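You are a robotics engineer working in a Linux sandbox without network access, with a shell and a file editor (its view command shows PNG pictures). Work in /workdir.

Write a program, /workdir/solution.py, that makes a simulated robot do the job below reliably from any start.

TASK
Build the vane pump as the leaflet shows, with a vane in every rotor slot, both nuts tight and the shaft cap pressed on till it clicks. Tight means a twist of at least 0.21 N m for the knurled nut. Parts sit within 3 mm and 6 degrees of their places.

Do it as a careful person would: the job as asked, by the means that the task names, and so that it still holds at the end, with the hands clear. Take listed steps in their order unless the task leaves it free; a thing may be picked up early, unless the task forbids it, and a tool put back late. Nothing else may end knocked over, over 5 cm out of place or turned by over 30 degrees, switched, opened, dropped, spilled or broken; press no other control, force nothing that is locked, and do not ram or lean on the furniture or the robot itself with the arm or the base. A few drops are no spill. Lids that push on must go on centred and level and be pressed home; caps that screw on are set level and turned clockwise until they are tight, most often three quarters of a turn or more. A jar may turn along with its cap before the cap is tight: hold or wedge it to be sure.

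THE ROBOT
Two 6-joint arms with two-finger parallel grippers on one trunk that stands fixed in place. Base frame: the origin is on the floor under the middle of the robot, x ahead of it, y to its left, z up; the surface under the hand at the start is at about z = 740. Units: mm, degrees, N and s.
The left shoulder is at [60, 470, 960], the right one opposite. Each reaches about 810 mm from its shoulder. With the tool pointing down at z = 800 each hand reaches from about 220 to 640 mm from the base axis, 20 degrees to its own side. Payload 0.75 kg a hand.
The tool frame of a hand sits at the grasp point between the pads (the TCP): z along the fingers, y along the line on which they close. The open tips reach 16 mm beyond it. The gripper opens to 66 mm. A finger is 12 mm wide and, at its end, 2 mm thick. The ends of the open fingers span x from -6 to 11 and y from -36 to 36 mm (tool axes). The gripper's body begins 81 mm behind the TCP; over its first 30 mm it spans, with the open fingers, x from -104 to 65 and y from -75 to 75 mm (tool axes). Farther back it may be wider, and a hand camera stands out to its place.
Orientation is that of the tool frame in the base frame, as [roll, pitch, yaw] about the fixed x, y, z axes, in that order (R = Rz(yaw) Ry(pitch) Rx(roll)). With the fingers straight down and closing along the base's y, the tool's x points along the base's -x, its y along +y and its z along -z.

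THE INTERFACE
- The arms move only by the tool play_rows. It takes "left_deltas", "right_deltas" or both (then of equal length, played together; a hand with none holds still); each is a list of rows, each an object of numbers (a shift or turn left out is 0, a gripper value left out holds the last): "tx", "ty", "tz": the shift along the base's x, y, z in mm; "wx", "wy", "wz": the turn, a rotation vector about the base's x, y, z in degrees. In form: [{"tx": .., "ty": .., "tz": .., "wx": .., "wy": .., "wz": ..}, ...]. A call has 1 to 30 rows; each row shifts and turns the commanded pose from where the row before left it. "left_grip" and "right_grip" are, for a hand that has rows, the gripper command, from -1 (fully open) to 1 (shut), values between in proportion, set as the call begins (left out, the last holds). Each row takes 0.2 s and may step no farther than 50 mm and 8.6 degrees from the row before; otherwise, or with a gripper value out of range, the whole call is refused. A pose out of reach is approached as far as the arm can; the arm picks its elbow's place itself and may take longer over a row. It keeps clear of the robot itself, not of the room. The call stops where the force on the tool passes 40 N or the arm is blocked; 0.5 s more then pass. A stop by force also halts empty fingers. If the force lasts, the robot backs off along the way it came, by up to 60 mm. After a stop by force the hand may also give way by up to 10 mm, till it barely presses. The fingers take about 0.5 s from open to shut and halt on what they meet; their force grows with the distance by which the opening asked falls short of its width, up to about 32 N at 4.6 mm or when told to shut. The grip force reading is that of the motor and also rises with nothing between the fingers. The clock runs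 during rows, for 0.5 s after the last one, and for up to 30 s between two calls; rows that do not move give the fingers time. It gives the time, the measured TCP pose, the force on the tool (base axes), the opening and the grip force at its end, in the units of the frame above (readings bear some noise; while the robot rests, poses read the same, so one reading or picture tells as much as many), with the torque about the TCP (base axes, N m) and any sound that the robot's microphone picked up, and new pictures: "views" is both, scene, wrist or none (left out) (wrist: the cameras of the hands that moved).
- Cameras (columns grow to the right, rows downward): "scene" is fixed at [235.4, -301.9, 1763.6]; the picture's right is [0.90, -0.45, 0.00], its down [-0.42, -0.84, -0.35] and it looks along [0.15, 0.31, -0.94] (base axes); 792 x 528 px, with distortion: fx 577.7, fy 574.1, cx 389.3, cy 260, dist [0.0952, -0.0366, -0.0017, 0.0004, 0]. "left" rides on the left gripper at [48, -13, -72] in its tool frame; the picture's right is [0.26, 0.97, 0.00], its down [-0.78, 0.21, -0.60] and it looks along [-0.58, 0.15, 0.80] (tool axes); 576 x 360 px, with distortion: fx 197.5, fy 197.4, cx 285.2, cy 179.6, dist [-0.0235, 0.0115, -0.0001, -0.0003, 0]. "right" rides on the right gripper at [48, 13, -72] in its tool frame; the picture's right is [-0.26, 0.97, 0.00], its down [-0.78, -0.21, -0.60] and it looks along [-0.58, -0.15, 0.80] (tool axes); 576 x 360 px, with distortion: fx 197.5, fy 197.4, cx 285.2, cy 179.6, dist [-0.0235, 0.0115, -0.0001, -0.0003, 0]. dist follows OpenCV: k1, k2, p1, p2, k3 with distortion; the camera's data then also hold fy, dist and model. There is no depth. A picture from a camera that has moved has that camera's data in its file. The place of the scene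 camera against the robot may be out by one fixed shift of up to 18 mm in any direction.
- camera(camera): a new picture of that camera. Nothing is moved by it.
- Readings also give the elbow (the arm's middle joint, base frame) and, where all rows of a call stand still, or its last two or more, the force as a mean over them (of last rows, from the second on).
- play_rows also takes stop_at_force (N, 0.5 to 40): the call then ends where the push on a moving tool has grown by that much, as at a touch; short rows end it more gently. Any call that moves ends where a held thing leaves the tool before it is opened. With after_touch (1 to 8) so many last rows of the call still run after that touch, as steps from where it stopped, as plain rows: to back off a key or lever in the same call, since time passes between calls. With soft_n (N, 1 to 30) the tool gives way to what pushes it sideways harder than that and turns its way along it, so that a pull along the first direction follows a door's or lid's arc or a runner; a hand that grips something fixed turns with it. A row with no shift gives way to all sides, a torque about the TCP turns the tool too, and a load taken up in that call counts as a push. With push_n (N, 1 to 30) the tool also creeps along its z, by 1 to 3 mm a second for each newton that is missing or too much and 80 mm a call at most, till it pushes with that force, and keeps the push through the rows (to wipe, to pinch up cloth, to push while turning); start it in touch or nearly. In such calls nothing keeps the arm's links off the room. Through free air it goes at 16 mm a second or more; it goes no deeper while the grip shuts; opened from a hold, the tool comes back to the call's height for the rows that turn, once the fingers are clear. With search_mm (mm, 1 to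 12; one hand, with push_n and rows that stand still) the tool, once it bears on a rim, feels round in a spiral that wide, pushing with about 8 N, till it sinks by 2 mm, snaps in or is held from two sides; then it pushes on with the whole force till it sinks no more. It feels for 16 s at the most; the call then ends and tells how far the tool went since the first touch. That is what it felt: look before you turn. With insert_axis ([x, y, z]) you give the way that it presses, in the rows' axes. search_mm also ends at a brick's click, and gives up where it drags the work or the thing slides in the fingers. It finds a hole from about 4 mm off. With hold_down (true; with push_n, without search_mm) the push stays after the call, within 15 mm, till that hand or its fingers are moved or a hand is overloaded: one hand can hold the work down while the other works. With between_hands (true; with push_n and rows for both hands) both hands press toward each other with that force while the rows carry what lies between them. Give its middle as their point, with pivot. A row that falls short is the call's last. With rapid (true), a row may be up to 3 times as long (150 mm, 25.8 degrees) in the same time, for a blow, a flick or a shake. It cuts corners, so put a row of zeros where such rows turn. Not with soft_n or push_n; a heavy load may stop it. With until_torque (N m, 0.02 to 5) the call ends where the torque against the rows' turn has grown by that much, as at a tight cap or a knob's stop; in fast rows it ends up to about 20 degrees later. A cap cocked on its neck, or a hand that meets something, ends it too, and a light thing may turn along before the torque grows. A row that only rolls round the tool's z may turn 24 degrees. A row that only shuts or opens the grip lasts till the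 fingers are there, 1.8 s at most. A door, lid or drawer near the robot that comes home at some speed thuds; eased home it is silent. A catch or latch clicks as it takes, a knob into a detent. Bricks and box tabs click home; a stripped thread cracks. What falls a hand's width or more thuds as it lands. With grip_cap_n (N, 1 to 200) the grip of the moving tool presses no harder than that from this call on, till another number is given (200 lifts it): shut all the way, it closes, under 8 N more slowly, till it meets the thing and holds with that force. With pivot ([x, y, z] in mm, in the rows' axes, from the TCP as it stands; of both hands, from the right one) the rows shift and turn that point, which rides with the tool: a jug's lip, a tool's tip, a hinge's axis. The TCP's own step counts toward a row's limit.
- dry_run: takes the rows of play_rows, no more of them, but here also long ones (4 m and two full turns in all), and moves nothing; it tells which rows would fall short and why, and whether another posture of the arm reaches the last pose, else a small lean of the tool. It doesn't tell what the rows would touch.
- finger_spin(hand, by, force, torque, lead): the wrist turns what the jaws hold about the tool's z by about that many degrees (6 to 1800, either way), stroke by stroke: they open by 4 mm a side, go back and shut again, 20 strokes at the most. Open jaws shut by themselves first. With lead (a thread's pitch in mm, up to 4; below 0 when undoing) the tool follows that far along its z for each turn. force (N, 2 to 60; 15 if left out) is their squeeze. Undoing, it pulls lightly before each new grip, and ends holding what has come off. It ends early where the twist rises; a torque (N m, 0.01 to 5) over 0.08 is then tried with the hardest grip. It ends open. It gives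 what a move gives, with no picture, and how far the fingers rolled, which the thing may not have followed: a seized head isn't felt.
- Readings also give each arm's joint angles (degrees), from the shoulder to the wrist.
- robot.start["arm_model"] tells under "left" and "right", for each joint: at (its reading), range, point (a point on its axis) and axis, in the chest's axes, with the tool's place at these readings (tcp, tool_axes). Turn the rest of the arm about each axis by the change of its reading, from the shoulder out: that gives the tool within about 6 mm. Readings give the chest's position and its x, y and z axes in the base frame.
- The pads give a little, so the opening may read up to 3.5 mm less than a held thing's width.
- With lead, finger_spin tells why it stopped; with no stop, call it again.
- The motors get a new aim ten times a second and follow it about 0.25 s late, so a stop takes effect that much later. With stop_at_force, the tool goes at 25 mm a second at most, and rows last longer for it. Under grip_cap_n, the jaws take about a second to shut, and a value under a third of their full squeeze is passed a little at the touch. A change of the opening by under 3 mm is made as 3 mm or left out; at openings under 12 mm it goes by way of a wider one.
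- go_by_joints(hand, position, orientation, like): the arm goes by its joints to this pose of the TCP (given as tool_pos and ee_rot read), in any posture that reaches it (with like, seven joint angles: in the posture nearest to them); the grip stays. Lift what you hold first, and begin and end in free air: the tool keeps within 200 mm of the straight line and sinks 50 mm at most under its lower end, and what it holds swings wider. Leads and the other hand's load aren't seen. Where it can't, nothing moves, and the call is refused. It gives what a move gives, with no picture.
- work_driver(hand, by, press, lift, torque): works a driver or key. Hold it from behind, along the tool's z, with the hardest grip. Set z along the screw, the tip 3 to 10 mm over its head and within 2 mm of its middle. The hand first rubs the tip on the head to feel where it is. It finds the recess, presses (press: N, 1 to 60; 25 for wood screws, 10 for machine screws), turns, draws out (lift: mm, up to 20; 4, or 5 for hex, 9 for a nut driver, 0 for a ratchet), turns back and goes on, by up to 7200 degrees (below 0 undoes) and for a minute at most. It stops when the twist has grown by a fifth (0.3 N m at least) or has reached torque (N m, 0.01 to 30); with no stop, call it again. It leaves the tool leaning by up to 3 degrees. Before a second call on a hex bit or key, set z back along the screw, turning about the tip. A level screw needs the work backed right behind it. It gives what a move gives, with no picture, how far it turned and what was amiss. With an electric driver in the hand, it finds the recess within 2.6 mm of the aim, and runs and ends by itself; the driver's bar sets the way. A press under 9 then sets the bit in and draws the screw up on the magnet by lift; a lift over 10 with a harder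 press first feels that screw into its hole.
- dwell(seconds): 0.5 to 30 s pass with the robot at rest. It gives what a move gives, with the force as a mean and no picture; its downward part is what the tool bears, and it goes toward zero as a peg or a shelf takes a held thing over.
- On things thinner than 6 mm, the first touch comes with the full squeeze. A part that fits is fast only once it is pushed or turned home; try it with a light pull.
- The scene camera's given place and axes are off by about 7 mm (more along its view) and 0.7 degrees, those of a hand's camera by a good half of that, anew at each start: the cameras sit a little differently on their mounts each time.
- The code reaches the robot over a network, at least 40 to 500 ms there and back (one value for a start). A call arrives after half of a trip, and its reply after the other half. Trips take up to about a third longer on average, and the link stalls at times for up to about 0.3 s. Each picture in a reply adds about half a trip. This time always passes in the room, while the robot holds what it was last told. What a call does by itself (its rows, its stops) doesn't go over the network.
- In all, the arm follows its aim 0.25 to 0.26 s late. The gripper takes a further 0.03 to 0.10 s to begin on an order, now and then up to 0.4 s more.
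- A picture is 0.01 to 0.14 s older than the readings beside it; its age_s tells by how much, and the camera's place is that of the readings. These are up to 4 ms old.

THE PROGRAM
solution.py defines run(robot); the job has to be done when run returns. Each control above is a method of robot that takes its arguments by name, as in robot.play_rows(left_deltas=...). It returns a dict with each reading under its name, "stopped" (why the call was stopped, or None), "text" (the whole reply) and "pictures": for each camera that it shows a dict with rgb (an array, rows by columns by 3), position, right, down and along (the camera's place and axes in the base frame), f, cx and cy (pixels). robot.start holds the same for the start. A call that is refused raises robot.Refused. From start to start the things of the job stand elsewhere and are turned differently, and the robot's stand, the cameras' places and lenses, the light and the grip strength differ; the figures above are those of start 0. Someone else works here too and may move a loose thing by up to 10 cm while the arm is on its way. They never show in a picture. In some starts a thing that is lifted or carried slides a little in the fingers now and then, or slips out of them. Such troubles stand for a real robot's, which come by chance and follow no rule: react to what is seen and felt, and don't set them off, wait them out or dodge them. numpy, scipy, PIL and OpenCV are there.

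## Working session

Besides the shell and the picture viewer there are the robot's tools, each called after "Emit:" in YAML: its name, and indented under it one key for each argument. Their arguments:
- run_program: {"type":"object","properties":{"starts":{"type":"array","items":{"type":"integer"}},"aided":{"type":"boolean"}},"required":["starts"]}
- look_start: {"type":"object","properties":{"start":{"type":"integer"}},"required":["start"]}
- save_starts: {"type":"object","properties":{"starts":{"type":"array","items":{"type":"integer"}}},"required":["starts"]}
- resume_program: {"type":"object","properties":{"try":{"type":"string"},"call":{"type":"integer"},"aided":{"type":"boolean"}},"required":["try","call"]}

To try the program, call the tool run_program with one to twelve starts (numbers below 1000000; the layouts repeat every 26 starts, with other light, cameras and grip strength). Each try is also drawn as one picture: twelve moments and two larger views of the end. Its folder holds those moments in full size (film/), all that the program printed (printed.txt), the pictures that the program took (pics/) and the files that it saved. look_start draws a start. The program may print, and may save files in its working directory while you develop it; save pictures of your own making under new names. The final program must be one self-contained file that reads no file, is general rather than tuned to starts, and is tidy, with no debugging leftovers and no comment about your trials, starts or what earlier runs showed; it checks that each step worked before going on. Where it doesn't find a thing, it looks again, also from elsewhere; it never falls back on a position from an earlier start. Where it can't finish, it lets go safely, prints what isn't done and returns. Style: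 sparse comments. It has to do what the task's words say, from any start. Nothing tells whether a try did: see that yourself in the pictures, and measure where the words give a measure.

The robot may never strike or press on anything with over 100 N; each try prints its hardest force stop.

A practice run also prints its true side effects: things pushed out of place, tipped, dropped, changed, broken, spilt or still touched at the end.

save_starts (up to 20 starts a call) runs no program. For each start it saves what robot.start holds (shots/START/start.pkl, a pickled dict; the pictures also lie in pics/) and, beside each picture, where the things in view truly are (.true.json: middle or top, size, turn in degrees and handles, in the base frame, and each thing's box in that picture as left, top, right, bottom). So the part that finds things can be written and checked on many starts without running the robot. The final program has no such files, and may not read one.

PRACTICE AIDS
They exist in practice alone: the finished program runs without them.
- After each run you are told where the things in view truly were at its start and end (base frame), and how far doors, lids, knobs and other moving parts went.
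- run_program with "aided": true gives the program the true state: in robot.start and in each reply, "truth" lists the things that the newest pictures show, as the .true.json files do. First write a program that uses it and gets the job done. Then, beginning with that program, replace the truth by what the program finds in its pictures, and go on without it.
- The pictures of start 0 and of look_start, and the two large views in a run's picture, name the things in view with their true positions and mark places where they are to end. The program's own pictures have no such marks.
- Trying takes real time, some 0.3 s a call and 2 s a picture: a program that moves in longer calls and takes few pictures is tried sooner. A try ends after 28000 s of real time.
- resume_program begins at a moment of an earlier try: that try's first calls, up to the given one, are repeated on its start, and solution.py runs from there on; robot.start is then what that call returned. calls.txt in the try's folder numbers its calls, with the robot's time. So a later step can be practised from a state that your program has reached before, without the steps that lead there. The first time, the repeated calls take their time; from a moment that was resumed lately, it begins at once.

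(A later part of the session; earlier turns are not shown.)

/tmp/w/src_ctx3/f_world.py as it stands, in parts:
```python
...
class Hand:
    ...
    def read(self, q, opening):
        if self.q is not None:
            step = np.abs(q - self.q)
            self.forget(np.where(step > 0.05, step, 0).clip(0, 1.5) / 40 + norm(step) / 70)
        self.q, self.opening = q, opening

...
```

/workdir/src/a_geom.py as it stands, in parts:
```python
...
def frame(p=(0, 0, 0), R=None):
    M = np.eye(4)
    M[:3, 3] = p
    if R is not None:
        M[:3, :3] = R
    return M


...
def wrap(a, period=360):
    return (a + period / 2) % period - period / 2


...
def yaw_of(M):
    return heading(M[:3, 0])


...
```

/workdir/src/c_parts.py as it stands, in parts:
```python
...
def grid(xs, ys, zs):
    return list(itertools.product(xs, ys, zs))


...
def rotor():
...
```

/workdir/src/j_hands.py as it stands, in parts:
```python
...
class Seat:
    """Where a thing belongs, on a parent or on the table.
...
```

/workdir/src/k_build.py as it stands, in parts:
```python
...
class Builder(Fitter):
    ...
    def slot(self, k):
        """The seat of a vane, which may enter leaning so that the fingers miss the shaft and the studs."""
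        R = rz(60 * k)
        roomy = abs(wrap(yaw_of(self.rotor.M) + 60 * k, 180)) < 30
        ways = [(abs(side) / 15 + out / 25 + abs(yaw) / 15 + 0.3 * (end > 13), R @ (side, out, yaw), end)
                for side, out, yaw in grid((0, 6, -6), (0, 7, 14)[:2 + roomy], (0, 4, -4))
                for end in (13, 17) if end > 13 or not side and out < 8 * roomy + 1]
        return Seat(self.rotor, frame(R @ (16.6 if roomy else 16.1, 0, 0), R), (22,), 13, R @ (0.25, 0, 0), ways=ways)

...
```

```bash
cd /workdir; cat src/d_view.py src/f_world.py
```

```text
# ---------------------------------------------------------------- pictures

class View:
    """One picture: its lens, its stated pose and its fields of edges and colours."""

    def __init__(self, picture, tones=(0, 255)):
        self.rgb = np.asarray(picture['rgb'])
        self.size = np.array(self.rgb.shape[1::-1])
        u, _, vt = np.linalg.svd(np.array([picture['right'], picture['down'], picture['along']], float).T)
        self.pose = frame(picture['position'], u @ vt)
        self.K = np.array([[picture['f'], 0, picture['cx']],
                           [0, picture.get('fy', picture['f']), picture['cy']], [0, 0, 1]], float)
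        self.dist = np.array(picture.get('dist', np.zeros(5)), float)
        self.limit = (self.rays([(0, 0), self.size])[:, :2] ** 2).sum(1).max() * 1.1
        soft = cv2.GaussianBlur(np.sqrt(np.clip(self.rgb, *tones).astype(np.float32) + 10) * 16, (0, 0), 0.75)
        gx, gy = (cv2.Scharr(soft, -1, *d, scale=1 / 32) for d in ((1, 0), (0, 1)))
        self.energy = np.dstack([(gx * gx - gy * gy).sum(2), (2 * gx * gy).sum(2)])
        strength = np.hypot(self.energy[..., 0], self.energy[..., 1])
        self.faint = max(2.6 * np.sqrt(np.median(strength[::3, ::3])), 3.0)
        self.field = self.energy / (strength + (1.5 * self.faint) ** 2)[..., None]
        self.colours = {}

    def likeness(self, colour):
        if colour not in self.colours:
            r, g, b = cv2.split(np.log(cv2.GaussianBlur(self.rgb.astype(np.float32), (0, 0), 0.7) + 4))
            off = sum(((c - m) / s) ** 2 for c, m, s in zip((r - g, b - g, g), *COLOURS[colour]))
            self.colours[colour] = 1 / (1 + (off / 4) ** 3)
        return self.colours[colour]

    def sample(self, image, C):
        uv = np.clip(self.pixels(C) + 0.5, 0, self.size - 1).astype(int)
        return image[uv[..., 1], uv[..., 0]]

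    def ground_edges(self, C):
        """The field of edge directions in the axes of a grid of points C."""
        uv = self.pixels(C)
        e = self.sample(cv2.GaussianBlur(self.field, (0, 0), 1.0), C) * self.shows(C)[..., None]
        half = np.arctan2(e[..., 1], e[..., 0]) / 2
        nx, ny = ((np.gradient(uv, axis=k) * np.stack([np.cos(half), np.sin(half)], -1)).sum(-1) for k in (1, 0))
        out = np.dstack([nx * nx - ny * ny, 2 * nx * ny]) * (norm(e, axis=-1) / (nx * nx + ny * ny + 1e-9))[..., None]
        return cv2.GaussianBlur(out.astype(np.float32), (0, 0), 0.7)

    def pixels(self, C):
        z = np.maximum(C[..., 2], 1e-3)
        x, y = C[..., 0] / z, C[..., 1] / z
        r = np.minimum(x * x + y * y, self.limit)
        k1, k2, p1, p2, k3 = self.dist
        g = 1 + r * (k1 + r * (k2 + r * k3))
        return np.stack([self.K[0, 0] * (x * g + 2 * p1 * x * y + p2 * (r + 2 * x * x)) + self.K[0, 2],
                         self.K[1, 1] * (y * g + p1 * (r + 2 * y * y) + 2 * p2 * x * y) + self.K[1, 2]], -1)

    def rays(self, uv):
        n = cv2.undistortPoints(np.array(uv, float).reshape(-1, 1, 2), self.K, self.dist)[:, 0]
        return np.c_[n, np.ones(len(n))]

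    def shows(self, C):
        uv = self.pixels(C)
        return (C[..., 2] > 15) & (uv > 3).all(-1) & (uv < self.size - 4).all(-1)

    def normals(self, C, D):
        """Pixels of edge samples, the edges' normals there and the pixel length each stands for."""
        uv, ahead = self.pixels(np.stack([C, C + 0.05 * D]))
        t = (ahead - uv) * 20
        length = norm(t, axis=-1) + 1e-9
        return uv, t[..., ::-1] * (1, -1) / length[..., None], length * SPACING

    def edges_near(self, uv, n, spread):
        """Offset along n of the likeliest edge near each pixel, and the trust in it."""
        reach = int(2.2 * spread + 2)
        d = np.arange(-reach, reach + 0.1, 0.5)
        at = (uv[:, None] + d[None, :, None] * n[:, None]).astype(np.float32)
        e = cv2.remap(self.energy, at[..., 0], at[..., 1], cv2.INTER_CUBIC)
        g = np.sqrt(np.maximum(e[..., 0] * (n[:, :1] ** 2 - n[:, 1:] ** 2) + e[..., 1] * 2 * n[:, :1] * n[:, 1:], 0))
        a, b, c = g[:, :-2], g[:, 1:-1], g[:, 2:]
        peak = (b >= a) & (b > c)
        offset = d[1:-1] + peak * 0.25 * (a - c) / np.minimum(a - 2 * b + c, -1e-6)
        trust = peak * b * b / (b * b + self.faint ** 2) * np.exp(-0.5 * (offset / spread) ** 2)
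        pick = np.arange(len(uv)), (trust * (b + 3 * self.faint) ** 0.3).argmax(1)
        return offset[pick], trust[pick]


class Sight:
    """Edge samples P, D of a thing that should show in a view; M below is its pose in the camera."""

    def __init__(self, view, P, D, weight):
        self.view, self.P, self.D, self.weight = view, P, D, weight
        self.size = weight.sum()

    @classmethod
    def of(cls, view, shape, M, screens=(), most=300):
        """screens are solids, in the camera's frame, that may hide the shape."""
        eye = inv(M)[:3, 3]
        P, D = shape.outline(eye)
        keep = view.shows(xf(M, P)) & ~hidden(shape.solids, eye, P)
        P, D = P[keep], D[keep]
        length = view.normals(xf(M, P), D @ M[:3, :3].T)[2]
        step = max(2.0, length.sum() / most)
        keep = np.diff(np.floor(np.cumsum(length) / step), prepend=0) > 0
        keep[keep] = ~hidden(screens, np.zeros(3), xf(M, P[keep]))
        return cls(view, P[keep], D[keep], np.clip(length[keep], step, max(step, 6.0)) / 4)

    def project(self, M):
        return self.view.normals(xf(M, self.P), self.D @ M[:3, :3].T)[:2]

    def score(self, M, spread=1.0):
        """Share of the edges that the picture bears out."""
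        if len(self.P) < 4:
            return 0.0
        return np.average(self.view.edges_near(*self.project(M), spread)[1], weights=self.weight)

    def slopes(self, M, n):
        """How far each sample moves along n for a small shift and turn of the thing in its own axes."""
        C = xf(M, self.P)
        a = n * self.view.K[[0, 1], [0, 1]] / C[:, 2:]
        a = np.c_[a, -(a * C[:, :2]).sum(1) / C[:, 2]] @ M[:3, :3]
        return np.c_[a, np.cross(self.P, a) * DEG]

    def blur(self, M, cov):
        """How many pixels the edges may be off, given the pose's covariance."""
        J = self.slopes(M, self.project(M)[1])
        return np.sqrt(np.percentile(((J @ cov) * J).sum(1), 80).clip(0))

    def terms(self, M, spread):
        uv, n = self.project(M)
        offset, trust = self.view.edges_near(uv, n, spread)
        J = self.slopes(M, n)
        w = trust * self.weight / (0.6 + 0.5 * spread ** 2)
        return J.T @ (J * w[:, None]), J.T @ (w * offset)

    def settle(self, M, prior, cov, spreads):
        """Pose near M that fits the edges best, drawn toward prior by its covariance."""
        for spread in spreads:
            H, g = self.terms(M, spread)
            M = M @ nudge(np.linalg.solve(np.eye(6) + cov @ H, cov @ g - local_delta(prior, M)))
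        return M

    def shifts(self, M, reach, count=3):
        """Poses like M, shifted in the picture by up to reach, that lie best on its edges: (score, pose)."""
        uv, n = self.project(M)
        field = cv2.copyMakeBorder(self.view.field, reach, reach, reach, reach, cv2.BORDER_CONSTANT)
        windows = np.lib.stride_tricks.sliding_window_view(field, (2 * reach + 1,) * 2, axis=(0, 1))
        u, v = np.clip(uv.round(), 0, self.view.size - 1).astype(int).T
        direction = np.c_[n[:, 0] ** 2 - n[:, 1] ** 2, 2 * n[:, 0] * n[:, 1]] * (self.weight / self.size)[:, None]
        total = cv2.GaussianBlur(np.tensordot(direction.astype(np.float32), windows[v, u], 2), (0, 0), 0.9)
        v, u = np.nonzero(total >= cv2.dilate(total, np.ones((5, 5))))
        found, middle = [], uv.mean(0)
        for i in np.argsort(-total[v, u])[:count]:
            a, b = (r / norm(r) for r in self.view.rays([middle, middle + (u[i] - reach, v[i] - reach)]))
            found.append((total[v[i], u[i]], frame(R=turn(np.cross(a, b) / DEG)) @ M))
        return found

    def search(self, prior, cov, tries=4):
        """The pose within the prior's covariance that the picture bears out best, and its score."""
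        blur, starts = self.blur(prior, cov), [prior]
        information = np.linalg.inv(cov + np.eye(6) * 1e-3)

        def surprise(M):
            d = local_delta(prior, M)
            return d @ information @ d

        if blur > 1.6:
            J = self.slopes(prior, self.project(prior)[1])
            n = self.project(prior)[1]
            J -= n @ np.linalg.lstsq(n, J, rcond=1e-3)[0]
            root = np.linalg.cholesky(cov + np.eye(6) * 1e-6)
            _, warp, modes = np.linalg.svd(J @ root / np.sqrt(len(J)), full_matrices=False)
            steps = [np.linspace(-2.2, 2.2, 2 * min(int(w / 1.3), most) + 1) if w > 1.3 else [0]
                     for w, most in zip(warp, (3, 1))]
            found = []
            for a in itertools.product(*steps):
                for value, M in self.shifts(prior @ nudge(root @ modes[:2].T @ a), int(min(3 * blur + 2, 45))):
                    found.append((value - 0.004 * np.dot(a, a), M))
            starts += [M for _, M in sorted(found, key=lambda f: -f[0])[:tries]]
        wide = min(max(blur, 1.3), 3.0)
        poses = [self.settle(M, prior, cov, (wide, wide, 0.5 * wide + 0.6, 1.3, 1.1)) for M in starts]
        scores = [self.score(M) - surprise(M) * min(0.006, 0.25 / self.size) for M in poses]
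        return poses[int(np.argmax(scores))], max(scores)


# ---------------------------------------------------------------- what is known, and how well

STATES = 204
FLOOR = np.diag([0.1, 0.1, 0.1, 0.15, 0.15, 0.15]) ** 2
JOINT_ERROR = np.array([0.8, 1.0, 1.0, 2.0, 2.0, 2.5])
JOINT_PLAY = np.array([0.25, 0.35, 0.35, 0.7, 0.7, 0.7])


class Node:
    """A pose under a parent; its error has six entries in the world's covariance."""

    def __init__(self, world, parent=None, M=np.eye(4), sigma=np.zeros(6)):
        self.world, self.index = world, world.claim(self)
        self.put(parent, M, sigma)

    def put(self, parent, M, sigma):
        self.parent, self.M = parent, M
        self.world.P[self.index] = self.world.P[:, self.index] = 0
        self.doubt(sigma)

    def doubt(self, sigma):
        sigma = np.asarray(sigma, float)
        self.world.P[self.index, self.index] += sigma if sigma.ndim == 2 else np.diag(sigma ** 2)

    def pose(self):
        return self.parent.pose() @ self.M if self.parent else self.M

    def slope(self):
        J = self.parent.slope() if self.parent else np.zeros((6, STATES))
        J[:, self.index] += adjoint(self.pose())
        return J

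    def correct(self, dx):
        self.M = self.M @ nudge(dx[self.index])


class Hand:
    """A tool frame: the joints as read, plus a lasting error and a play that changes as they move."""

    def __init__(self, world, name):
        self.world, self.name, self.parent = world, name, None
        self.index, self.play_index = world.claim(self), world.claim()
        self.q, self.offset, self.play = None, np.zeros(6), np.zeros(6)
        self.opening = OPEN
        world.P[self.index, self.index] = np.diag(JOINT_ERROR ** 2)
        world.P[self.play_index, self.play_index] = np.diag(JOINT_PLAY ** 2)
        self.camera = Node(world, self, CAMERA[name], (2.5, 3.2, 5.5, 0.35, 0.35, 0.35))

    def read(self, q, opening):
        if self.q is not None:
            step = np.abs(q - self.q)
            self.forget(np.where(step > 0.05, step, 0).clip(0, 1.5) / 40 + norm(step) / 70)
        self.q, self.opening = q, opening

    def forget(self, amount):
        keep, P, i = np.exp(-amount * np.ones(6)), self.world.P, self.play_index
        self.play *= keep
        P[i] *= keep[:, None]
        P[:, i] *= keep
        P[i, i] += np.diag(JOINT_PLAY ** 2 * (1 - keep ** 2))

    def error(self):
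        return self.offset + self.play

    def joints(self):
        return self.q + self.error()

    def pose(self):
        return forward(self.name, self.joints())

    def slope(self):
        J = np.zeros((6, STATES))
        J[:, self.index] = J[:, self.play_index] = jacobian(self.name, self.joints(), np.zeros(3))
        return J

    def correct(self, dx):
        self.offset += dx[self.index]
        self.play += dx[self.play_index]

    def shape(self):
        return hand_shape(round(self.opening))


class Thing(Node):
    def __init__(self, world, kind):
        super().__init__(world)
        self.kind, self.known, self.seen = kind, False, False
        self.score = self.size = 0.0
        world.things.append(self)

    def put(self, parent, M, sigma):
        super().put(parent, M, sigma)
        self.known = self.seen = True

    def root(self):
        return self.parent.root() if isinstance(self.parent, Thing) else self

    def middle(self):
        return xf(self.pose(), self.kind.middle)

    def solids(self, M=np.eye(4)):
        M = M @ self.pose()
        return [s.at(M) for s in self.kind.shape.solids]


class World:
    """Poses of hands, cameras and things, kept in one Kalman filter that is fed with edges."""

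    def __init__(self):
        self.P, self.nodes, self.used, self.things = np.zeros((STATES, STATES)), [], 0, []
        self.hands = {name: Hand(self, name) for name in SIDES}
        self.scene = Node(self)

    def claim(self, node=None):
        self.nodes += [node] if node else []
        self.used += 6
        return slice(self.used - 6, self.used)

    def known(self):
        return [t for t in self.things if t.known]

    def correct(self, dx):
        for node in self.nodes:
            node.correct(dx)

    def relative(self, camera, node):
        """The node's pose in the camera's frame, and its slope by the state in the node's own axes."""
        pose = node.pose()
        return inv(camera.pose()) @ pose, adjoint(inv(pose)) @ (node.slope() - camera.slope())

    def screens(self, camera):
        """Solids in the camera's frame, by their owner."""
        back = inv(camera.pose())
        out = {t: t.solids(back) for t in self.known()}
        for hand in self.hands.values():
            solids, M = hand.shape().solids, back @ hand.pose()
            out[hand] = [s.at(M, 0.9) for s in solids[:4]] if camera.parent is hand else [s.at(M, 1.5) for s in solids]
        return out

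    def sights(self, view, camera, things):
        screens, back = self.screens(camera), inv(camera.pose())
        out = {}
        for t in things:
            M = back @ t.pose()
            if view.shows(xf(M, t.kind.shape.skin[::3])).any():
                sight = Sight.of(view, t.kind.shape, M, [s for o, solids in screens.items() if o is not t for s in solids])
                if len(sight.P) >= 4:
                    out[t] = sight
        return out

    def absorb(self, camera, lead, M, sights):
        """Takes in the edges of the sights, starting with lead at pose M in the camera."""
        now, A = self.relative(camera, lead)
        total = self.P @ A.T @ np.linalg.solve(A @ self.P @ A.T + FLOOR * 0.1, local_delta(now, M))
        self.correct(total)
        sights = sights()
        if not sights:
            self.correct(-total)
            return sights
        for spread in (1.6, 1.3, 1.0, 1.0):
            rows, pulls = [], []
            for node, sight in sights.items():
                M, A = self.relative(camera, node)
                H, g = sight.terms(M, spread)
                soften = np.linalg.inv(np.eye(6) + H @ FLOOR)
                rows.append((A, soften @ H @ A))
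                pulls.append(soften @ g)
            A, HA = (np.vstack(part) for part in zip(*rows))
            gain = np.linalg.solve(np.eye(len(A)) + A @ self.P @ HA.T, A @ self.P).T
            dx = gain @ (np.concatenate(pulls) + HA @ total) - total
            self.correct(dx)
            total += dx
        self.P -= gain @ HA @ self.P
        self.P = (self.P + self.P.T) / 2
        return sights

    def observe(self, view, camera, group, least=0.4, start=None, more=np.zeros((6, 6))):
        """Fits a group of things that lie firmly together. None: not in view; False: not borne out.

        more is a further covariance of the group's pose, which is kept if the group is found."""
        lead = group[0]
        M, A = self.relative(camera, lead)
        if start is None:
            sights = self.sights(view, camera, group)
            if sum(s.size for s in sights.values()) < 7:
                return None
            inner = {t: inv(lead.pose()) @ t.pose() for t in sights}
            whole = Sight(view, np.vstack([xf(inner[t], s.P) for t, s in sights.items()]),
                          np.vstack([s.D @ inner[t][:3, :3].T for t, s in sights.items()]),
                          np.concatenate([s.weight for s in sights.values()]))
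            start, score = whole.search(M, A @ self.P @ A.T + FLOOR + more)
            if score < least:
                return False
            lead.doubt(more)
        for t, sight in self.absorb(camera, lead, start, lambda: self.sights(view, camera, group)).items():
            score = sight.score(self.relative(camera, t)[0])
            t.score = (t.score * t.size + score * sight.size) / (t.size + sight.size)
            t.size += sight.size
        return True

    def group(self, lead):
        return [lead] + [t for t in self.known() if t is not lead and t.root() is lead]

    def calibrate(self, picture, hand):
        """Finds where a hand's camera sits from the outline of its fingers."""
        view, shape = View(picture, (62, 110)), hand_shape(round(hand.opening, 1))
        view.faint = 5.0
        M, A = self.relative(hand.camera, hand)
        keep = view.shows(xf(M, shape.P))
        sight = Sight(view, shape.P[keep], shape.D[keep], np.ones(keep.sum()))
        cov = A @ self.P @ A.T
        wide = min(max(2 * sight.blur(M, cov), 2), 14)
        poses = [sight.settle(M, M, cov, np.geomspace(spread, 1.2, 14)) for spread in (wide, wide / 2)]
        M = max(poses + [sight.search(M, cov)[0]], key=sight.score)
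        if sight.score(M) < 0.68:
            return False
        self.absorb(hand.camera, hand, M, lambda: {hand: sight})
        return True

    def colour_score(self, view, camera, kind, pose, screens):
        C = xf(inv(camera.pose()) @ pose, kind.spots)
        C = C[view.shows(C) & ~hidden(screens, np.zeros(3), C)]
        return view.sample(view.likeness(kind.colour), C).mean() if len(C) >= 0.25 * len(kind.spots) else 0.0

    def candidates(self, view, camera, kind, rest, area, count):
        """Poses, turned about the vertical from rest, where the picture has the kind's colour: (value, pose)."""
        spots, skin = xf(rest, kind.spots), xf(rest, kind.shape.skin)
        level = spots[:, 2].min() if kind is LEAFLET else spots[:, 2].mean()
        spots = spots[np.abs(spots[:, 2] - level) < 30, :2]
        step = float(np.clip(kind.radius / 14, 1.5, 5))
        pad = norm(skin[:, :2], axis=1).max() + 14
        x, y = np.meshgrid(np.arange(area[0] - pad, area[1] + pad, step), np.arange(area[2] - pad, area[3] + pad, step))
        points, eye = np.stack([x, y, 0 * x + level], -1), camera.pose()[:3, 3]
        C = xf(inv(camera.pose()), points)
        like = np.where(view.shows(C), view.sample(view.likeness(kind.colour), C), 0.25).astype(np.float32)
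        lit = like > 0.3
        behind = C[lit] * (eye[2] - TABLE) / (eye[2] - level)
        taken = [s for o, solids in self.screens(camera).items() if getattr(o, 'kind', 0) not in (BOARD, TRAY) for s in solids]
        like[lit] *= 1 - 0.6 * hidden(taken, np.zeros(3), behind)
        like = cv2.GaussianBlur(like, (0, 0), 1.0)
        ground = view.ground_edges(xf(inv(camera.pose()), points)) if kind is BRONZE else None
        rim = np.array([(skin[np.argmax(skin @ d)] + 11 * d)[:2] for d in FACES[:16]])
        if kind is LEAFLET:
            rim = np.r_[spots - (22, 0), [(4, -222), (4, 222)] * 2]
        period = kind.period if tilt_of(rest) < 10 or tilt_of(rest) > 170 else 360
        yaws = np.arange(-30, 31, 5) if kind is LEAFLET else np.arange(0, period, 10 if kind.radius > 80 else 15) - 180
        best, best_yaw, n = np.full(like.shape, -1, np.float32), np.zeros(like.shape), int(pad / step) + 4
        for yaw in yaws if len(yaws) else [0]:
            kernel = np.zeros((2 * n + 1,) * 2, np.float32)
            for P, weight in ((spots, 1), (rim, -0.7)):
                u, v = (P @ rz(yaw)[:2, :2].T / step + n + 0.5).astype(int).T
                np.add.at(kernel, (v, u), weight / len(P))
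            value = cv2.filter2D(like, -1, kernel)
            if kind is BRONZE:
                value = 0.4 * value + outline_match(ground, xf(flat(yaw=yaw), kind.shape.P), kind.shape.D @ rz(yaw).T, step, n)
            best_yaw[value > best] = yaw
            best = np.maximum(best, value)
        inside = (x > area[0]) & (x < area[1]) & (y > area[2]) & (y < area[3])
        v, u = np.nonzero((best >= cv2.dilate(best, np.ones((9, 9)))) & inside & (best > 0.16))
        return [(best[v[i], u[i]], flat(x[v[i], u[i]], y[v[i], u[i]], 0, best_yaw[v[i], u[i]]) @ rest)
                for i in np.argsort(-best[v, u])[:count]]

    def find(self, view, camera, kind, rests, area, lean, likely, count=6):
        """Looks for a thing within area: (score, pose, the level pose that it was sought from) or None.

        rests are the ways it may lie, lean is the spread of its height and tilt, likely tells where it can be."""
        back, eye = inv(camera.pose()), camera.pose()[:3, 3]
        screens = [s for o, solids in self.screens(camera).items() if getattr(o, 'kind', 0) is not BOARD for s in solids]
        found = []
        for rest in rests:
            for value, pose in self.candidates(view, camera, kind, rest, area, count):
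                if not likely(pose):
                    continue
                ray = (pose[:3, 3] - eye) / (pose[2, 3] - eye[2])
                cov = np.diag([3.5, 3.5, 0, lean[1], lean[1], 6 if kind.period or tilt_of(rest) > 10 else 0]) ** 2
                cov[:3, :3] += np.outer(ray, ray) * lean[0] ** 2
                back_turn = adjoint(frame(R=pose[:3, :3].T))
                cov, M = back_turn @ cov @ back_turn.T, back @ pose
                sight = Sight.of(view, kind.shape, M, screens, 160)
                if len(sight.P) < 6:
                    continue
                prior, M = M, sight.search(M, cov)[0]
                sight = Sight.of(view, kind.shape, M, screens)
                if len(sight.P) < 6:
                    continue
                M = sight.settle(M, prior, cov, (1.5, 1.2, 1.0))
                share = min(sight.size / max(Sight.of(view, kind.shape, M, (), 100).size, 1) * 1.4, 1)
                colour = self.colour_score(view, camera, kind, camera.pose() @ M, screens)
                score = sight.score(M) * np.sqrt(colour * share * min(value + 0.45, 1))
                found.append((score, camera.pose() @ M, pose))
        return max(found, key=lambda f: f[0], default=None)

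    def enter(self, view, camera, thing, found, lean):
        """Enters a thing where find saw it."""
        _, pose, level = found
        spin = heading((pose[:3, :3] @ level[:3, :3].T)[:, 0])
        level = frame((*pose[:2, 3], level[2, 3]), rz(spin) @ level[:3, :3])
        thing.put(None, level, lying_doubt(level, 30, *lean, 15 if thing.kind.period or tilt_of(level) > 10 else 0))
        self.observe(view, camera, [thing], start=inv(camera.pose()) @ pose)


def outline_match(field, P, D, step, n):
    """How well the top edges of the samples P, D lie on a field of edge directions, for each shift."""
    top = P[:, 2] > P[:, 2].max() - 1
    kernel = np.zeros((2 * n + 1, 2 * n + 1, 2), np.float32)
    (u, v), (dx, dy) = (P[top, :2] / step + n + 0.5).astype(int).T, D[top, :2].T
    np.add.at(kernel, (v, u), np.c_[dy * dy - dx * dx, -2 * dx * dy] / top.sum())
    return 2 * sum(cv2.filter2D(field[..., k], -1, kernel[..., k]) for k in (0, 1))


def lying_doubt(pose, across, height, tilt, yaw):
    """Covariance in a pose's own axes from spreads in the room's axes."""
    A = adjoint(frame(R=pose[:3, :3].T))
    return A @ np.diag([across, across, height, tilt, tilt, yaw]) ** 2 @ A.T
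```

```bash
cd /workdir; cat my/hooks.py my/x4.py my/ideal.py my/crop.py; cat /tmp/w/pl.py /tmp/w/g1.py /tmp/w/z.py; cat /tmp/w/a.txt
```

```text
# dev instrumentation, appended after the sources
exec(open('/workdir/my/tools.py').read())
import traceback,copy
LOG=open('log.txt','w',buffering=1)
def S(v,n=1): return '['+' '.join(('%.*f'%(n,x)).replace('-0.0','0').replace('.0','') if n==1 else '%.*f'%(n,x) for x in v)+']'
def log(*a): print('%6.1f'%NOW[0],*a,file=LOG)
NOW=[0.];CALLS=[0];LOOKS=[0];TRUTH=[None];MOVES=[];T0=time.process_time()
class Spy:
    def __init__(s,robot): s._r=robot;s.start=robot.start;s.Refused=robot.Refused
    def __getattr__(s,name):
        f=getattr(s._r,name)
        def call(**k):
            r=f(**k);CALLS[0]+=1;NOW[0]=r.get('time',NOW[0])
            if r.get('truth'): TRUTH[0]=r['truth']
            if r.get('stopped'): log('STOPPED',name,r['stopped'])
            for l in r.get('text','').split('\n'):
                if any(w in l.lower() for w in ('sound','heard','click','thud','crack','slip','left the tool','microphone')): log('TEXT',l[:200])
            return r
        return call
_follow=Arm.follow
def follow(s,path,free=True,push=0.0,**o):
    o['push']=push
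    q0=s.hand.q.copy();a0=s.aim.copy();err=s.hand.error().copy();lag=s.lag.copy();r=_follow(s,path,free,**o)
    goal=forward(s.name,np.array(path[-1]));d=delta(goal,forward(s.name,s.hand.q+err))
    MOVES.append((s.name,free,s.weight,q0,a0,np.array(path)-err,s.aim.copy(),s.hand.q.copy(),lag,r['stopped']))
    log(' mv',s.name[0],len(path),('' if free else 'c')+(' p%g'%o['push'] if o.get('push') else ''),S(goal[:3,3],0),'miss',S(d[:3]),'%.1f'%norm(d[3:]),'Fz %.0f'%r[s.name+'_force'][2])
    return r
Arm.follow=follow
_grip=Arm.grip
def grip(s,w,*a,**k):
    p=s.pose();r=_grip(s,w,*a,**k);log(' grip',s.name[0],w,'->',r,S(delta(p,s.pose())[:3]));return r
Arm.grip=grip
_snap=Cell.snap
def snap(c,*arms):
    r=_snap(c,*arms);c._pics=r;return r
Cell.snap=snap
def nm(t): return t.kind.name.split()[-1 if t.kind in (PIN,BASE,RING) else 0][:6]
def draw(c,arm,name,text=''):
    v=c.views[arm];w=c.world;cam=arm.hand.camera
    S=w.sights(v,cam,[t for t in w.known() if t is not c.leaflet])
    im=overlay(v,[si.project(w.relative(cam,t)[0])[0] for t,si in S.items()],size=1152,centre=v.size/2,half=288,dot=3,gamma=.75)[216:936]
    cv2.putText(im,name+' '+text,(4,20),0,.7,(0,0,0),4);cv2.putText(im,name+' '+text,(4,20),0,.7,(255,255,255),1)
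    os.makedirs('ov',exist_ok=True);cv2.imwrite(f'ov/{name}.jpg',im[:,:,::-1],[1,88])
def state(c):
    r,v,p=c.robot,c.views,getattr(c,'_pics',None);c.robot,c.views,c._pics=None,{},None
    try: return dumps(c)
    finally: c.robot,c.views,c._pics=r,v,p
import io
class _P(pickle.Pickler):
    def persistent_id(s,o):
        if isinstance(o,Kind): return 'K'+o.name
        if isinstance(o,type) and o.__name__ in globals() and globals()[o.__name__] is o and o.__name__ not in ('Rotation',): return 'C'+o.__name__
    def reducer_override(s,o):
        if type(o).__name__ in globals() and globals()[type(o).__name__] is type(o) and not isinstance(o,(type,Kind)) and hasattr(o,'__dict__'): return (object.__new__,(type(o),),o.__dict__)
        return NotImplemented
class _U(pickle.Unpickler):
    def persistent_load(s,i):
        return globals()[i[1:]] if i[0]=='C' else [k for k in globals().values() if isinstance(k,Kind) and k.name==i[1:]][0]
def dumps(o):
    f=io.BytesIO();_P(f).dump(o);return f.getvalue()
def loads(b): return _U(io.BytesIO(b)).load()
_fit=Cell.fit_view
def fit_view(c,arm,*a,**k):
    if not getattr(c,'_fresh',0): return _fit(c,arm,*a,**k)
    p=arm.pose();r=_fit(c,arm,*a,**k)
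    c._note.append(f'{arm.name[0]}{S(delta(p,arm.pose())[:3])}');return r
Cell.fit_view=fit_view
_look=Cell.look
def look(c,arms,*focus,**k):
    LOOKS[0]+=1;n=LOOKS[0];c._note=[];c._fresh=0;st=state(c);c._fresh=1;t0=time.process_time()
    seen=_look(c,arms,*focus,**k);c._fresh=0
    os.makedirs('st',exist_ok=True)
    pickle.dump((st,{a.name:({**p,'rgb':cv2.imencode('.png',p['rgb'])[1]},a.hand.q,a.hand.opening) for a,p in c._pics.items()},TRUTH[0],[c.world.things.index(t) for t in focus]),open(f'st/{n:03d}.pkl','wb'))
    show=list(dict.fromkeys([t.root() for t in focus]+list(focus)+[a.load for a in c.arms.values() if a.load]))
    log('look',n,' '.join(c._note),' '.join('%s:%.2f/%d'%(nm(t),t.score,t.size) for t in show),*['held %s t%.1f inB %s'%(S(a.load.M[:3,3]),tilt_of(a.load.pose()),S(local_delta(c.base.pose(),a.load.pose())[[0,1,2,5]])) for a in c.arms.values() if a.load])
    for a in arms: draw(c,a,f'{n:03d}{a.name[0]}')
    return seen
Cell.look=look
def mark(c,name):
    os.makedirs('ck',exist_ok=True);pickle.dump((state(c),CALLS[0],LOOKS[0]),open(f'ck/{name}.pkl','wb'));log('=== checkpoint',name,'call',CALLS[0],'cpu %.0f'%(time.process_time()-T0))
    pickle.dump(MOVES,open('moves.pkl','wb'))
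def restore(path,robot):
    st,CALLS[0],LOOKS[0]=pickle.load(open(path,'rb'));c=loads(st);c.robot=robot;return c
def true_of(name,near):
    T=[t for t in TRUTH[0] or [] if t['name']==name]
    if not T: return '-'
    t=min(T,key=lambda t:norm(np.array(t['centre'])-near));return 'TRUE %s yaw %d tilt %d'%(S(t['centre'],0),t['yaw'],t['tilt'])
START=int(os.getcwd().split('start')[-1]) if 'start' in os.getcwd() else -1

def print(*a,**k):
    import builtins
    if START<0 or 'file' in k: return builtins.print(*a,**k)
    log('PRINT',*a)
def todo(c,names=None,first=0):
    for i,(name,thing,step) in enumerate(c.steps()):
        if i>=first and (names is None or i in names): c.do(name,thing,step);mark(c,'s%02d'%i)
PLAN={0:[2,5,12,13,14],12:[2,5,12,13,14],13:[2,5,13],1:[0,2,5],9:[2,3,4,5,6,7,8],6:[2,3,4,5,11,10,9]}
def run(robot):
    c=Builder(Spy(robot))
    try:
        c.survey();mark(c,'survey');todo(c,PLAN.get(START))
    except Exception: log(traceback.format_exc())
    mark(c,'end')
# a Cell with things at their true places (exec after dev.py and hooks.py)
def ideal(s,cls=None):
    st=pickle.load(open(f'/workdir/shots/{s}/start.pkl','rb'))
    class R: start=st
    c=(cls or Fitter)(R);T=truth(s)
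    def of(n): return [t for t in T if t['name']==n]
    def put(t,d):
        t.put(None,flat(*d['centre'][:2],d['centre'][2]-t.kind.middle[2],d['yaw']),IN_PLACE)
    B=pickle.load(open('/workdir/my/bases.pkl','rb'))[s]
    c.base.put(None,flat(B[0],B[1],BODY_TOP,B[2]),IN_PLACE)
    sh=of('pump shaft')[0];M=flat(*sh['centre'][:2],TABLE,sh['yaw'])@flat(0,-39);c.tray.put(None,M,IN_PLACE)
    for t,(_,m) in zip(c.pins+[c.shaft,c.rotor]+c.vanes,TRAY_PLACES): t.put(c.tray,m,IN_PLACE)
    b=of('bronze wear plate')[0];M=flat(*b['centre'][:2],TABLE,b['yaw'])@flat(-65,52);c.board.put(None,M,IN_PLACE)
    for t,(_,m) in zip((c.bronze,c.steel),BOARD_PLACES): t.put(c.board,m,IN_PLACE)
    for t,n,k in ((c.ring,'cam ring',0),(c.cover,'pump cover',0),(c.cap,'shaft cap',0),(c.nuts[0],'knurled nut',0),(c.nuts[1],'knurled nut',1)):
        if len(of(n))>k: put(t,of(n)[k])
    for t in (c.ring,c.cover):
        lean(t,[o for o in (c.base,c.board,c.tray,c.bronze,c.steel)])
    st=pickle.load(open('/workdir/my/leaf.pkl','rb')).get(s) if os.path.exists('/workdir/my/leaf.pkl') else None
    if st is not None: c.leaflet.put(None,st,IN_PLACE)
    return c
def lean(t,others):
    P=np.array([p for p in grid(np.linspace(-48,48,49),np.linspace(-29,29,30),[0]) if t.kind.shape.solids[0].distance(np.array([p[0],p[1],5.]))<.1])
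    W=xf(t.M,P);h=np.full(len(P),TABLE)
    for s_ in [s_ for o in others for s_ in o.solids()]:
        for z in np.arange(741,768.,1):
            h=np.where(s_.distance(np.c_[W[:,:2],0*h+z])<=.01,np.maximum(h,z),h)
    a,b=np.meshgrid(np.arange(-25,25.1,.5),np.arange(-25,25.1,.5));a,b=a.ravel(),b.ravel()
    z=(h[None]-np.sin(a*DEG)[:,None]*P[:,1]+np.sin(b*DEG)[:,None]*P[:,0]).max(1)+.002*(abs(a)+abs(b));i=z.argmin()
    t.M=flat(*t.M[:2,3],z[i],yaw_of(t.M))@frame(R=rx(a[i])@ry(b[i]))
# crop.py run out cols names... : zoomed crops of overlays around the overlay dots' centre
import sys,cv2,numpy as np
d,cols=sys.argv[1],int(sys.argv[2]);ims=[]
for n in sys.argv[3:]:
    im=cv2.imread(f'/workdir/runs/{d}/ov/{n}.jpg');ims.append(cv2.resize(im,None,fx=.6,fy=.6,interpolation=cv2.INTER_AREA))
while len(ims)%cols: ims.append(ims[0]*0)
cv2.imwrite('/workdir/my/a.png',np.vstack([np.hstack(ims[i:i+cols]) for i in range(0,len(ims),cols)]))
exec(open('/tmp/w/z.py').read());exec(open('/workdir/my/ideal.py').read())
def log(*a): pass
def desc(p,t): return '%s%s t%d %s e%d'%(p.arm.name[0],t.kind.holds.index(p.hold),round(np.arcsin(-p.grip[2,0])/DEG),S(np.array(p.seat.lean)@p.seat.M[:3,:3],0) if np.any(p.seat.lean) else '',p.seat.end) if p.arm else ''
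for s in map(int,sys.argv[1:]):
  c=ideal(s,Builder);o='%2d %s '%(s,S(c.base.M[:2,3],0));B=c.base;t0=time.time();v=''
  for t,seat in ((c.pins[0],Seat(B,flat(*DOWELS[0],-12),(12,),6)),(c.pins[1],Seat(B,flat(*DOWELS[1],-12),(12,),6)),(c.bronze,Seat(B,flat(),(61.5,44))),(c.shaft,Seat(B,flat(z=-22),(30,22),4)),(c.rotor,Seat(B,flat(z=8),(64,22))),(c.ring,Seat(B,flat(z=8),(53.5,36,22))),*[(v,None) for v in c.vanes],(c.steel,Seat(B,flat(z=30),(42,31.5,14))),(c.cover,Seat(B,flat(z=38),(34,23.5,6))),*[(n,Seat(B,flat(*st,59),(2,),-1)) for n,st in zip(c.nuts,STUDS) if n.known]):
    if seat is None:
        if not c.slots: c.share_slots()
        seat=c.slot(c.slots[t])
    pl=c.places(t,seat);p=c.plan(t,seat,pl);d=np.inf
    if p.cost>EASY:
        if t.kind not in (PIN,SHAFT): d,spot=c.layover(t,seat,pl)
        if t.kind is not VANE: o+='%s %.1f (%.1f) | '%(nm(t)[:2],p.cost,d)
    if t.kind is VANE:
        if d+1<p.cost: p=c.plan(t,seat,pl,spot.M);v+='R%.1f/'%(d-p.cost)
        v+='%d:%.1f %s | '%(wrap(60*c.slots[t]-90),p.cost,desc(p,t))
    t.put(seat.parent,seat.M,IN_PLACE)
  print(o,'%.0fs'%(time.time()-t0),'\n     ',v,flush=True)
exec(open('/tmp/w/z.py').read())
def room_of(B):
    s=Shape().rod(5.8,30,72).block(48,29,15.5,0,30)
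    for st,d in zip(STUDS,DOWELS): s.rod(3.8,0,59.5,st).rod(2.75,59.5,61,st).rod(3,0,44,d)
    s.block(87.3,57.2,4.5,-62,-47)
    P=[s.skin]
    for (x,y),r,z1 in [((0,0),5.8,72)]+[(st,3.8,60) for st in STUDS]+[(d,3,44) for d in DOWELS]:
        P+=[[(x+r*np.cos(a),y+r*np.sin(a),z) for a in np.arange(0,6.28,.4) for z in np.arange(z1,32,-2.5)]]
    s.skin=np.vstack(P)
    return Body([(s,B)])
def options(depth,sink):
    O=[];G=[]
    for mode,azs,offs in (('T',(0,180),(-3,0,3,5)),('L',(90,-90),(0,))):
        for az in azs:
          for off in offs:
            for lean in (0,8,16) if mode=='L' else (0,):
              for psi in (0,4,-4):
                P=pinches([az],22-depth)[0]
                for t,g in zip(TILTS,P):
                    V=flat(16.5+lean*.05,0,30-sink,psi)@frame(R=ry(lean))
                    O.append((mode,az,off,lean,psi,t));G.append(V@flat(off)@g)
    return O,np.array(G)
LOWEST[2]=26
depth,sink=float(sys.argv[1]),float(sys.argv[2])
O,G=options(depth,sink);L=np.array([o[0]=='L' for o in O]);pen=np.array([o[3]/40+abs(o[4])/20+abs(o[2])/20 for o in O])
R=room_of(flat(0,0,802,-90));gap={}
for phi in (-150,150,-90,90,-30,30):
    P=flat(0,0,802,phi)@G;g=np.zeros(len(G))
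    for m,w in ((L,15),(~L,7)):
        g[m]=np.minimum(hand_body(w).clearance(P[m],R),hand_body(w-4).clearance(P[m],R))
    gap[phi]=g
for bx,by in [(480,-100),(480,-50),(480,0),(480,50),(480,100),(530,-50),(530,0),(530,50),(530,100)]:
    print((bx,by))
    for phi in gap:
        o='   %4d'%phi;P=flat(bx,by,802,phi)@G
        for h in ('right','left'):
            st=np.maximum(strain(inverse(h,P)),strain(inverse(h,P+frame(UP*(sink+8))-np.eye(4))))
            for m in (~L,L):
                val=np.where(m&(st<1.3),np.minimum(gap[phi],4)-pen-st*.5,-99);i=val.argmax()
                o+=' | %-30s'%('%s%s %.1f az%d o%d l%d y%d t%d s%.1f'%(h[0],O[i][0],gap[phi][i],*O[i][1:],st[i]) if val[i]>-3.5 else '')
        print(o)
exec(open('/workdir/my/dev.py').read())
exec(open('/workdir/my/hooks.py').read())
def reload(run,n):
    st,pics,T,focus=pickle.load(open(f'/workdir/runs/{run}/st/{n:03d}.pkl','rb'));c=loads(st);P={}
    for h,(p,q,o) in pics.items():
        P[c.arms[h]]={**p,'rgb':cv2.imdecode(p['rgb'],1)};c.arms[h].hand.read(q,o)
    c.snap=lambda *a:P
    return c,list(P),[c.world.things[i] for i in focus],T
def redo(run,n):
    c,arms,focus,T=reload(run,n);_look(c,arms,*focus);return c,arms
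def zoom(c,a,things,size=640,**k):
    v=c.views[a];S_=c.world.sights(v,a.hand.camera,things)
    return overlay(v,[si.project(c.world.relative(a.hand.camera,t)[0])[0] for t,si in S_.items()],size=size,dot=4,gamma=.65,**k)
 0 [481 0]  30s 
      R0.0/150:0.1 l0 t20  e13 | R0.0/90:1.3 l0 t15 [0 -0 4] e17 | R0.0/30:3.3 l2 t40 [-6 7 -4] e17 | -30:inf  | -150:0.1 r0 t20  e13 | -90:1.2 r0 t15 [-6 -0 0] e17 | 
 1 [476 96]  41s 
      R0.0/30:0.8 l1 t0  e13 | R0.0/-30:1.3 l1 t15 [-0 -7 0] e17 | -150:0.5 r0 t40  e13 | -90:2.5 r2 t30 [-0 14 -0] e17 | R0.0/150:0.1 l0 t20  e13 | R0.0/90:1.2 l0 t15 [0 -0 4] e17 | 
 2 [530 50]  26s 
      -90:2.2 r2 t30 [-0 14 -0] e17 | R0.2/90:1.6 l0 t15 [0 -0 4] e17 | -150:0.3 r0 t35  e13 | R0.1/150:0.1 l0 t20  e13 | -30:inf  | R0.1/30:3.3 l2 t40 [-6 7 -4] e17 | 
 4 [528 -58] br inf (1.4) | st 3.3 (2.5) | co 2.1 (0.3) |  36s 
      150:0.9 r0 t45 [0 0 4] e13 | R0.1/90:4.8 l1 t50 [6 7 -0] e17 | R0.0/30:3.3 l2 t40 [-6 7 -4] e17 | -150:0.1 r0 t20  e13 | -30:inf  | -90:1.2 r0 t15 [-6 -0 0] e17 | 
 7 [530 -50] br 2.6 (1.5) | ri 2.1 (0.7) | st 1.8 (1.5) |  47s 
      R0.3/90:4.7 l1 t50 [6 7 -0] e17 | 150:1.2 r0 t45 [0 0 4] e13 | R0.0/30:3.3 l2 t40 [-6 7 -4] e17 | -30:inf  | -90:1.3 r0 t15 [-6 -0 0] e17 | -150:0.1 r0 t20  e13 | 
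```

```bash
cd /workdir; python - <<'E'
import re
p='src/k_build.py';s=open(p).read()
old=s[s.index("        roomy = abs(wrap(yaw_of(self.rotor.M)"):s.index("        return Seat(self.rotor, frame(R @ (16.6")]
new='''        roomy = abs(wrap(yaw_of(self.rotor.M) + 60 * k, 180)) < 30
        ways = [(abs(side) / 15 + out / 35 + abs(yaw) / 15 + 0.3 * (end > 13), R @ (side, out, yaw), end)
                for side, out, yaw in grid((0, 6, -6), (0, 7, 14), (0, 4, -4))
                for end in (13, 17.5) if end > 13 or not side and out < 8 * roomy + 1]
'''
s=s.replace(old,new);open(p,'w').write(s)
E
cat my/dev.py; cd /tmp/w; (python pl.py 0 4 17 > a.txt 2>&1 &) ; python pl.py 2 7 21 > b.txt 2>&1; sleep 10; cat a.txt b.txt
```

```text
import glob,pickle,json,sys,time,os
for _f in sorted(glob.glob('/workdir/src/*.py')): exec(compile(open(_f).read(),_f,'exec'))
exec(open('/workdir/my/tools.py').read())
 0 [481 0]  33s 
      R0.0/150:0.1 l0 t20  e13 | -30:1.7 r2 t25 [-0 14 -0] e17 | R0.0/90:1.3 l0 t15 [0 -0 4] e17 | R0.1/30:1.2 l2 t35 [0 14 -0] e17 | -150:0.1 r0 t20  e13 | -90:1.2 r0 t15 [-6 -0 0] e17 | 
 4 [528 -58] br inf (1.4) | st 3.3 (2.5) | co 2.1 (0.3) |  43s 
      R0.0/30:1.5 l2 t45 [0 14 -0] e17 | 150:1.0 r0 t50 [0 0 4] e13 | -30:1.8 r2 t25 [-0 14 -0] e17 | -150:0.1 r0 t20  e13 | 90:5.2 r2 t65 [6 0 4] e17 | -90:1.2 r0 t15 [-6 -0 0] e17 | 
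17 [529 -1]  29s 
      150:1.3 r2 t35 [0 -14 -0] e17 | -30:2.3 r2 t35 [-0 14 4] e17 | -90:1.4 r2 t20 [-0 14 0] e17 | -150:0.2 r0 t25  e13 | R0.1/90:2.7 l1 t15 [-6 7 4] e17 | R0.1/30:1.4 l2 t40 [0 14 0] e17 | 
 2 [530 50]  28s 
      150:1.3 r2 t35 [0 -14 -0] e17 | -90:1.7 r2 t30 [-0 14 -0] e17 | -150:0.3 r0 t35  e13 | R0.1/90:1.6 l0 t15 [0 -0 4] e17 | R0.1/30:1.3 l2 t35 [0 14 -0] e17 | -30:3.5 r2 t45 [-0 14 4] e17 | 
 7 [530 -50] br 2.6 (1.5) | ri 2.1 (0.7) | st 1.8 (1.5) |  52s 
      -30:1.8 r2 t30 [-0 14 4] e17 | 150:1.2 r0 t45 [0 0 4] e13 | R0.0/30:1.4 l2 t45 [0 14 -0] e17 | 90:5.3 r2 t65 [6 0 4] e17 | -90:1.3 r0 t15 [-6 -0 0] e17 | -150:0.1 r0 t20  e13 | 
21 [530 0] ri 1.4 (1.6) |  29s 
      R0.1/150:0.1 l0 t25  e13 | -30:2.4 r2 t35 [-0 14 4] e17 | -150:0.1 r0 t25  e13 | -90:1.4 r2 t20 [-0 14 0] e17 | R0.0/30:1.3 l2 t40 [0 14 0] e17 | R0.0/90:2.6 l1 t15 [-6 7 4] e17 | 
```

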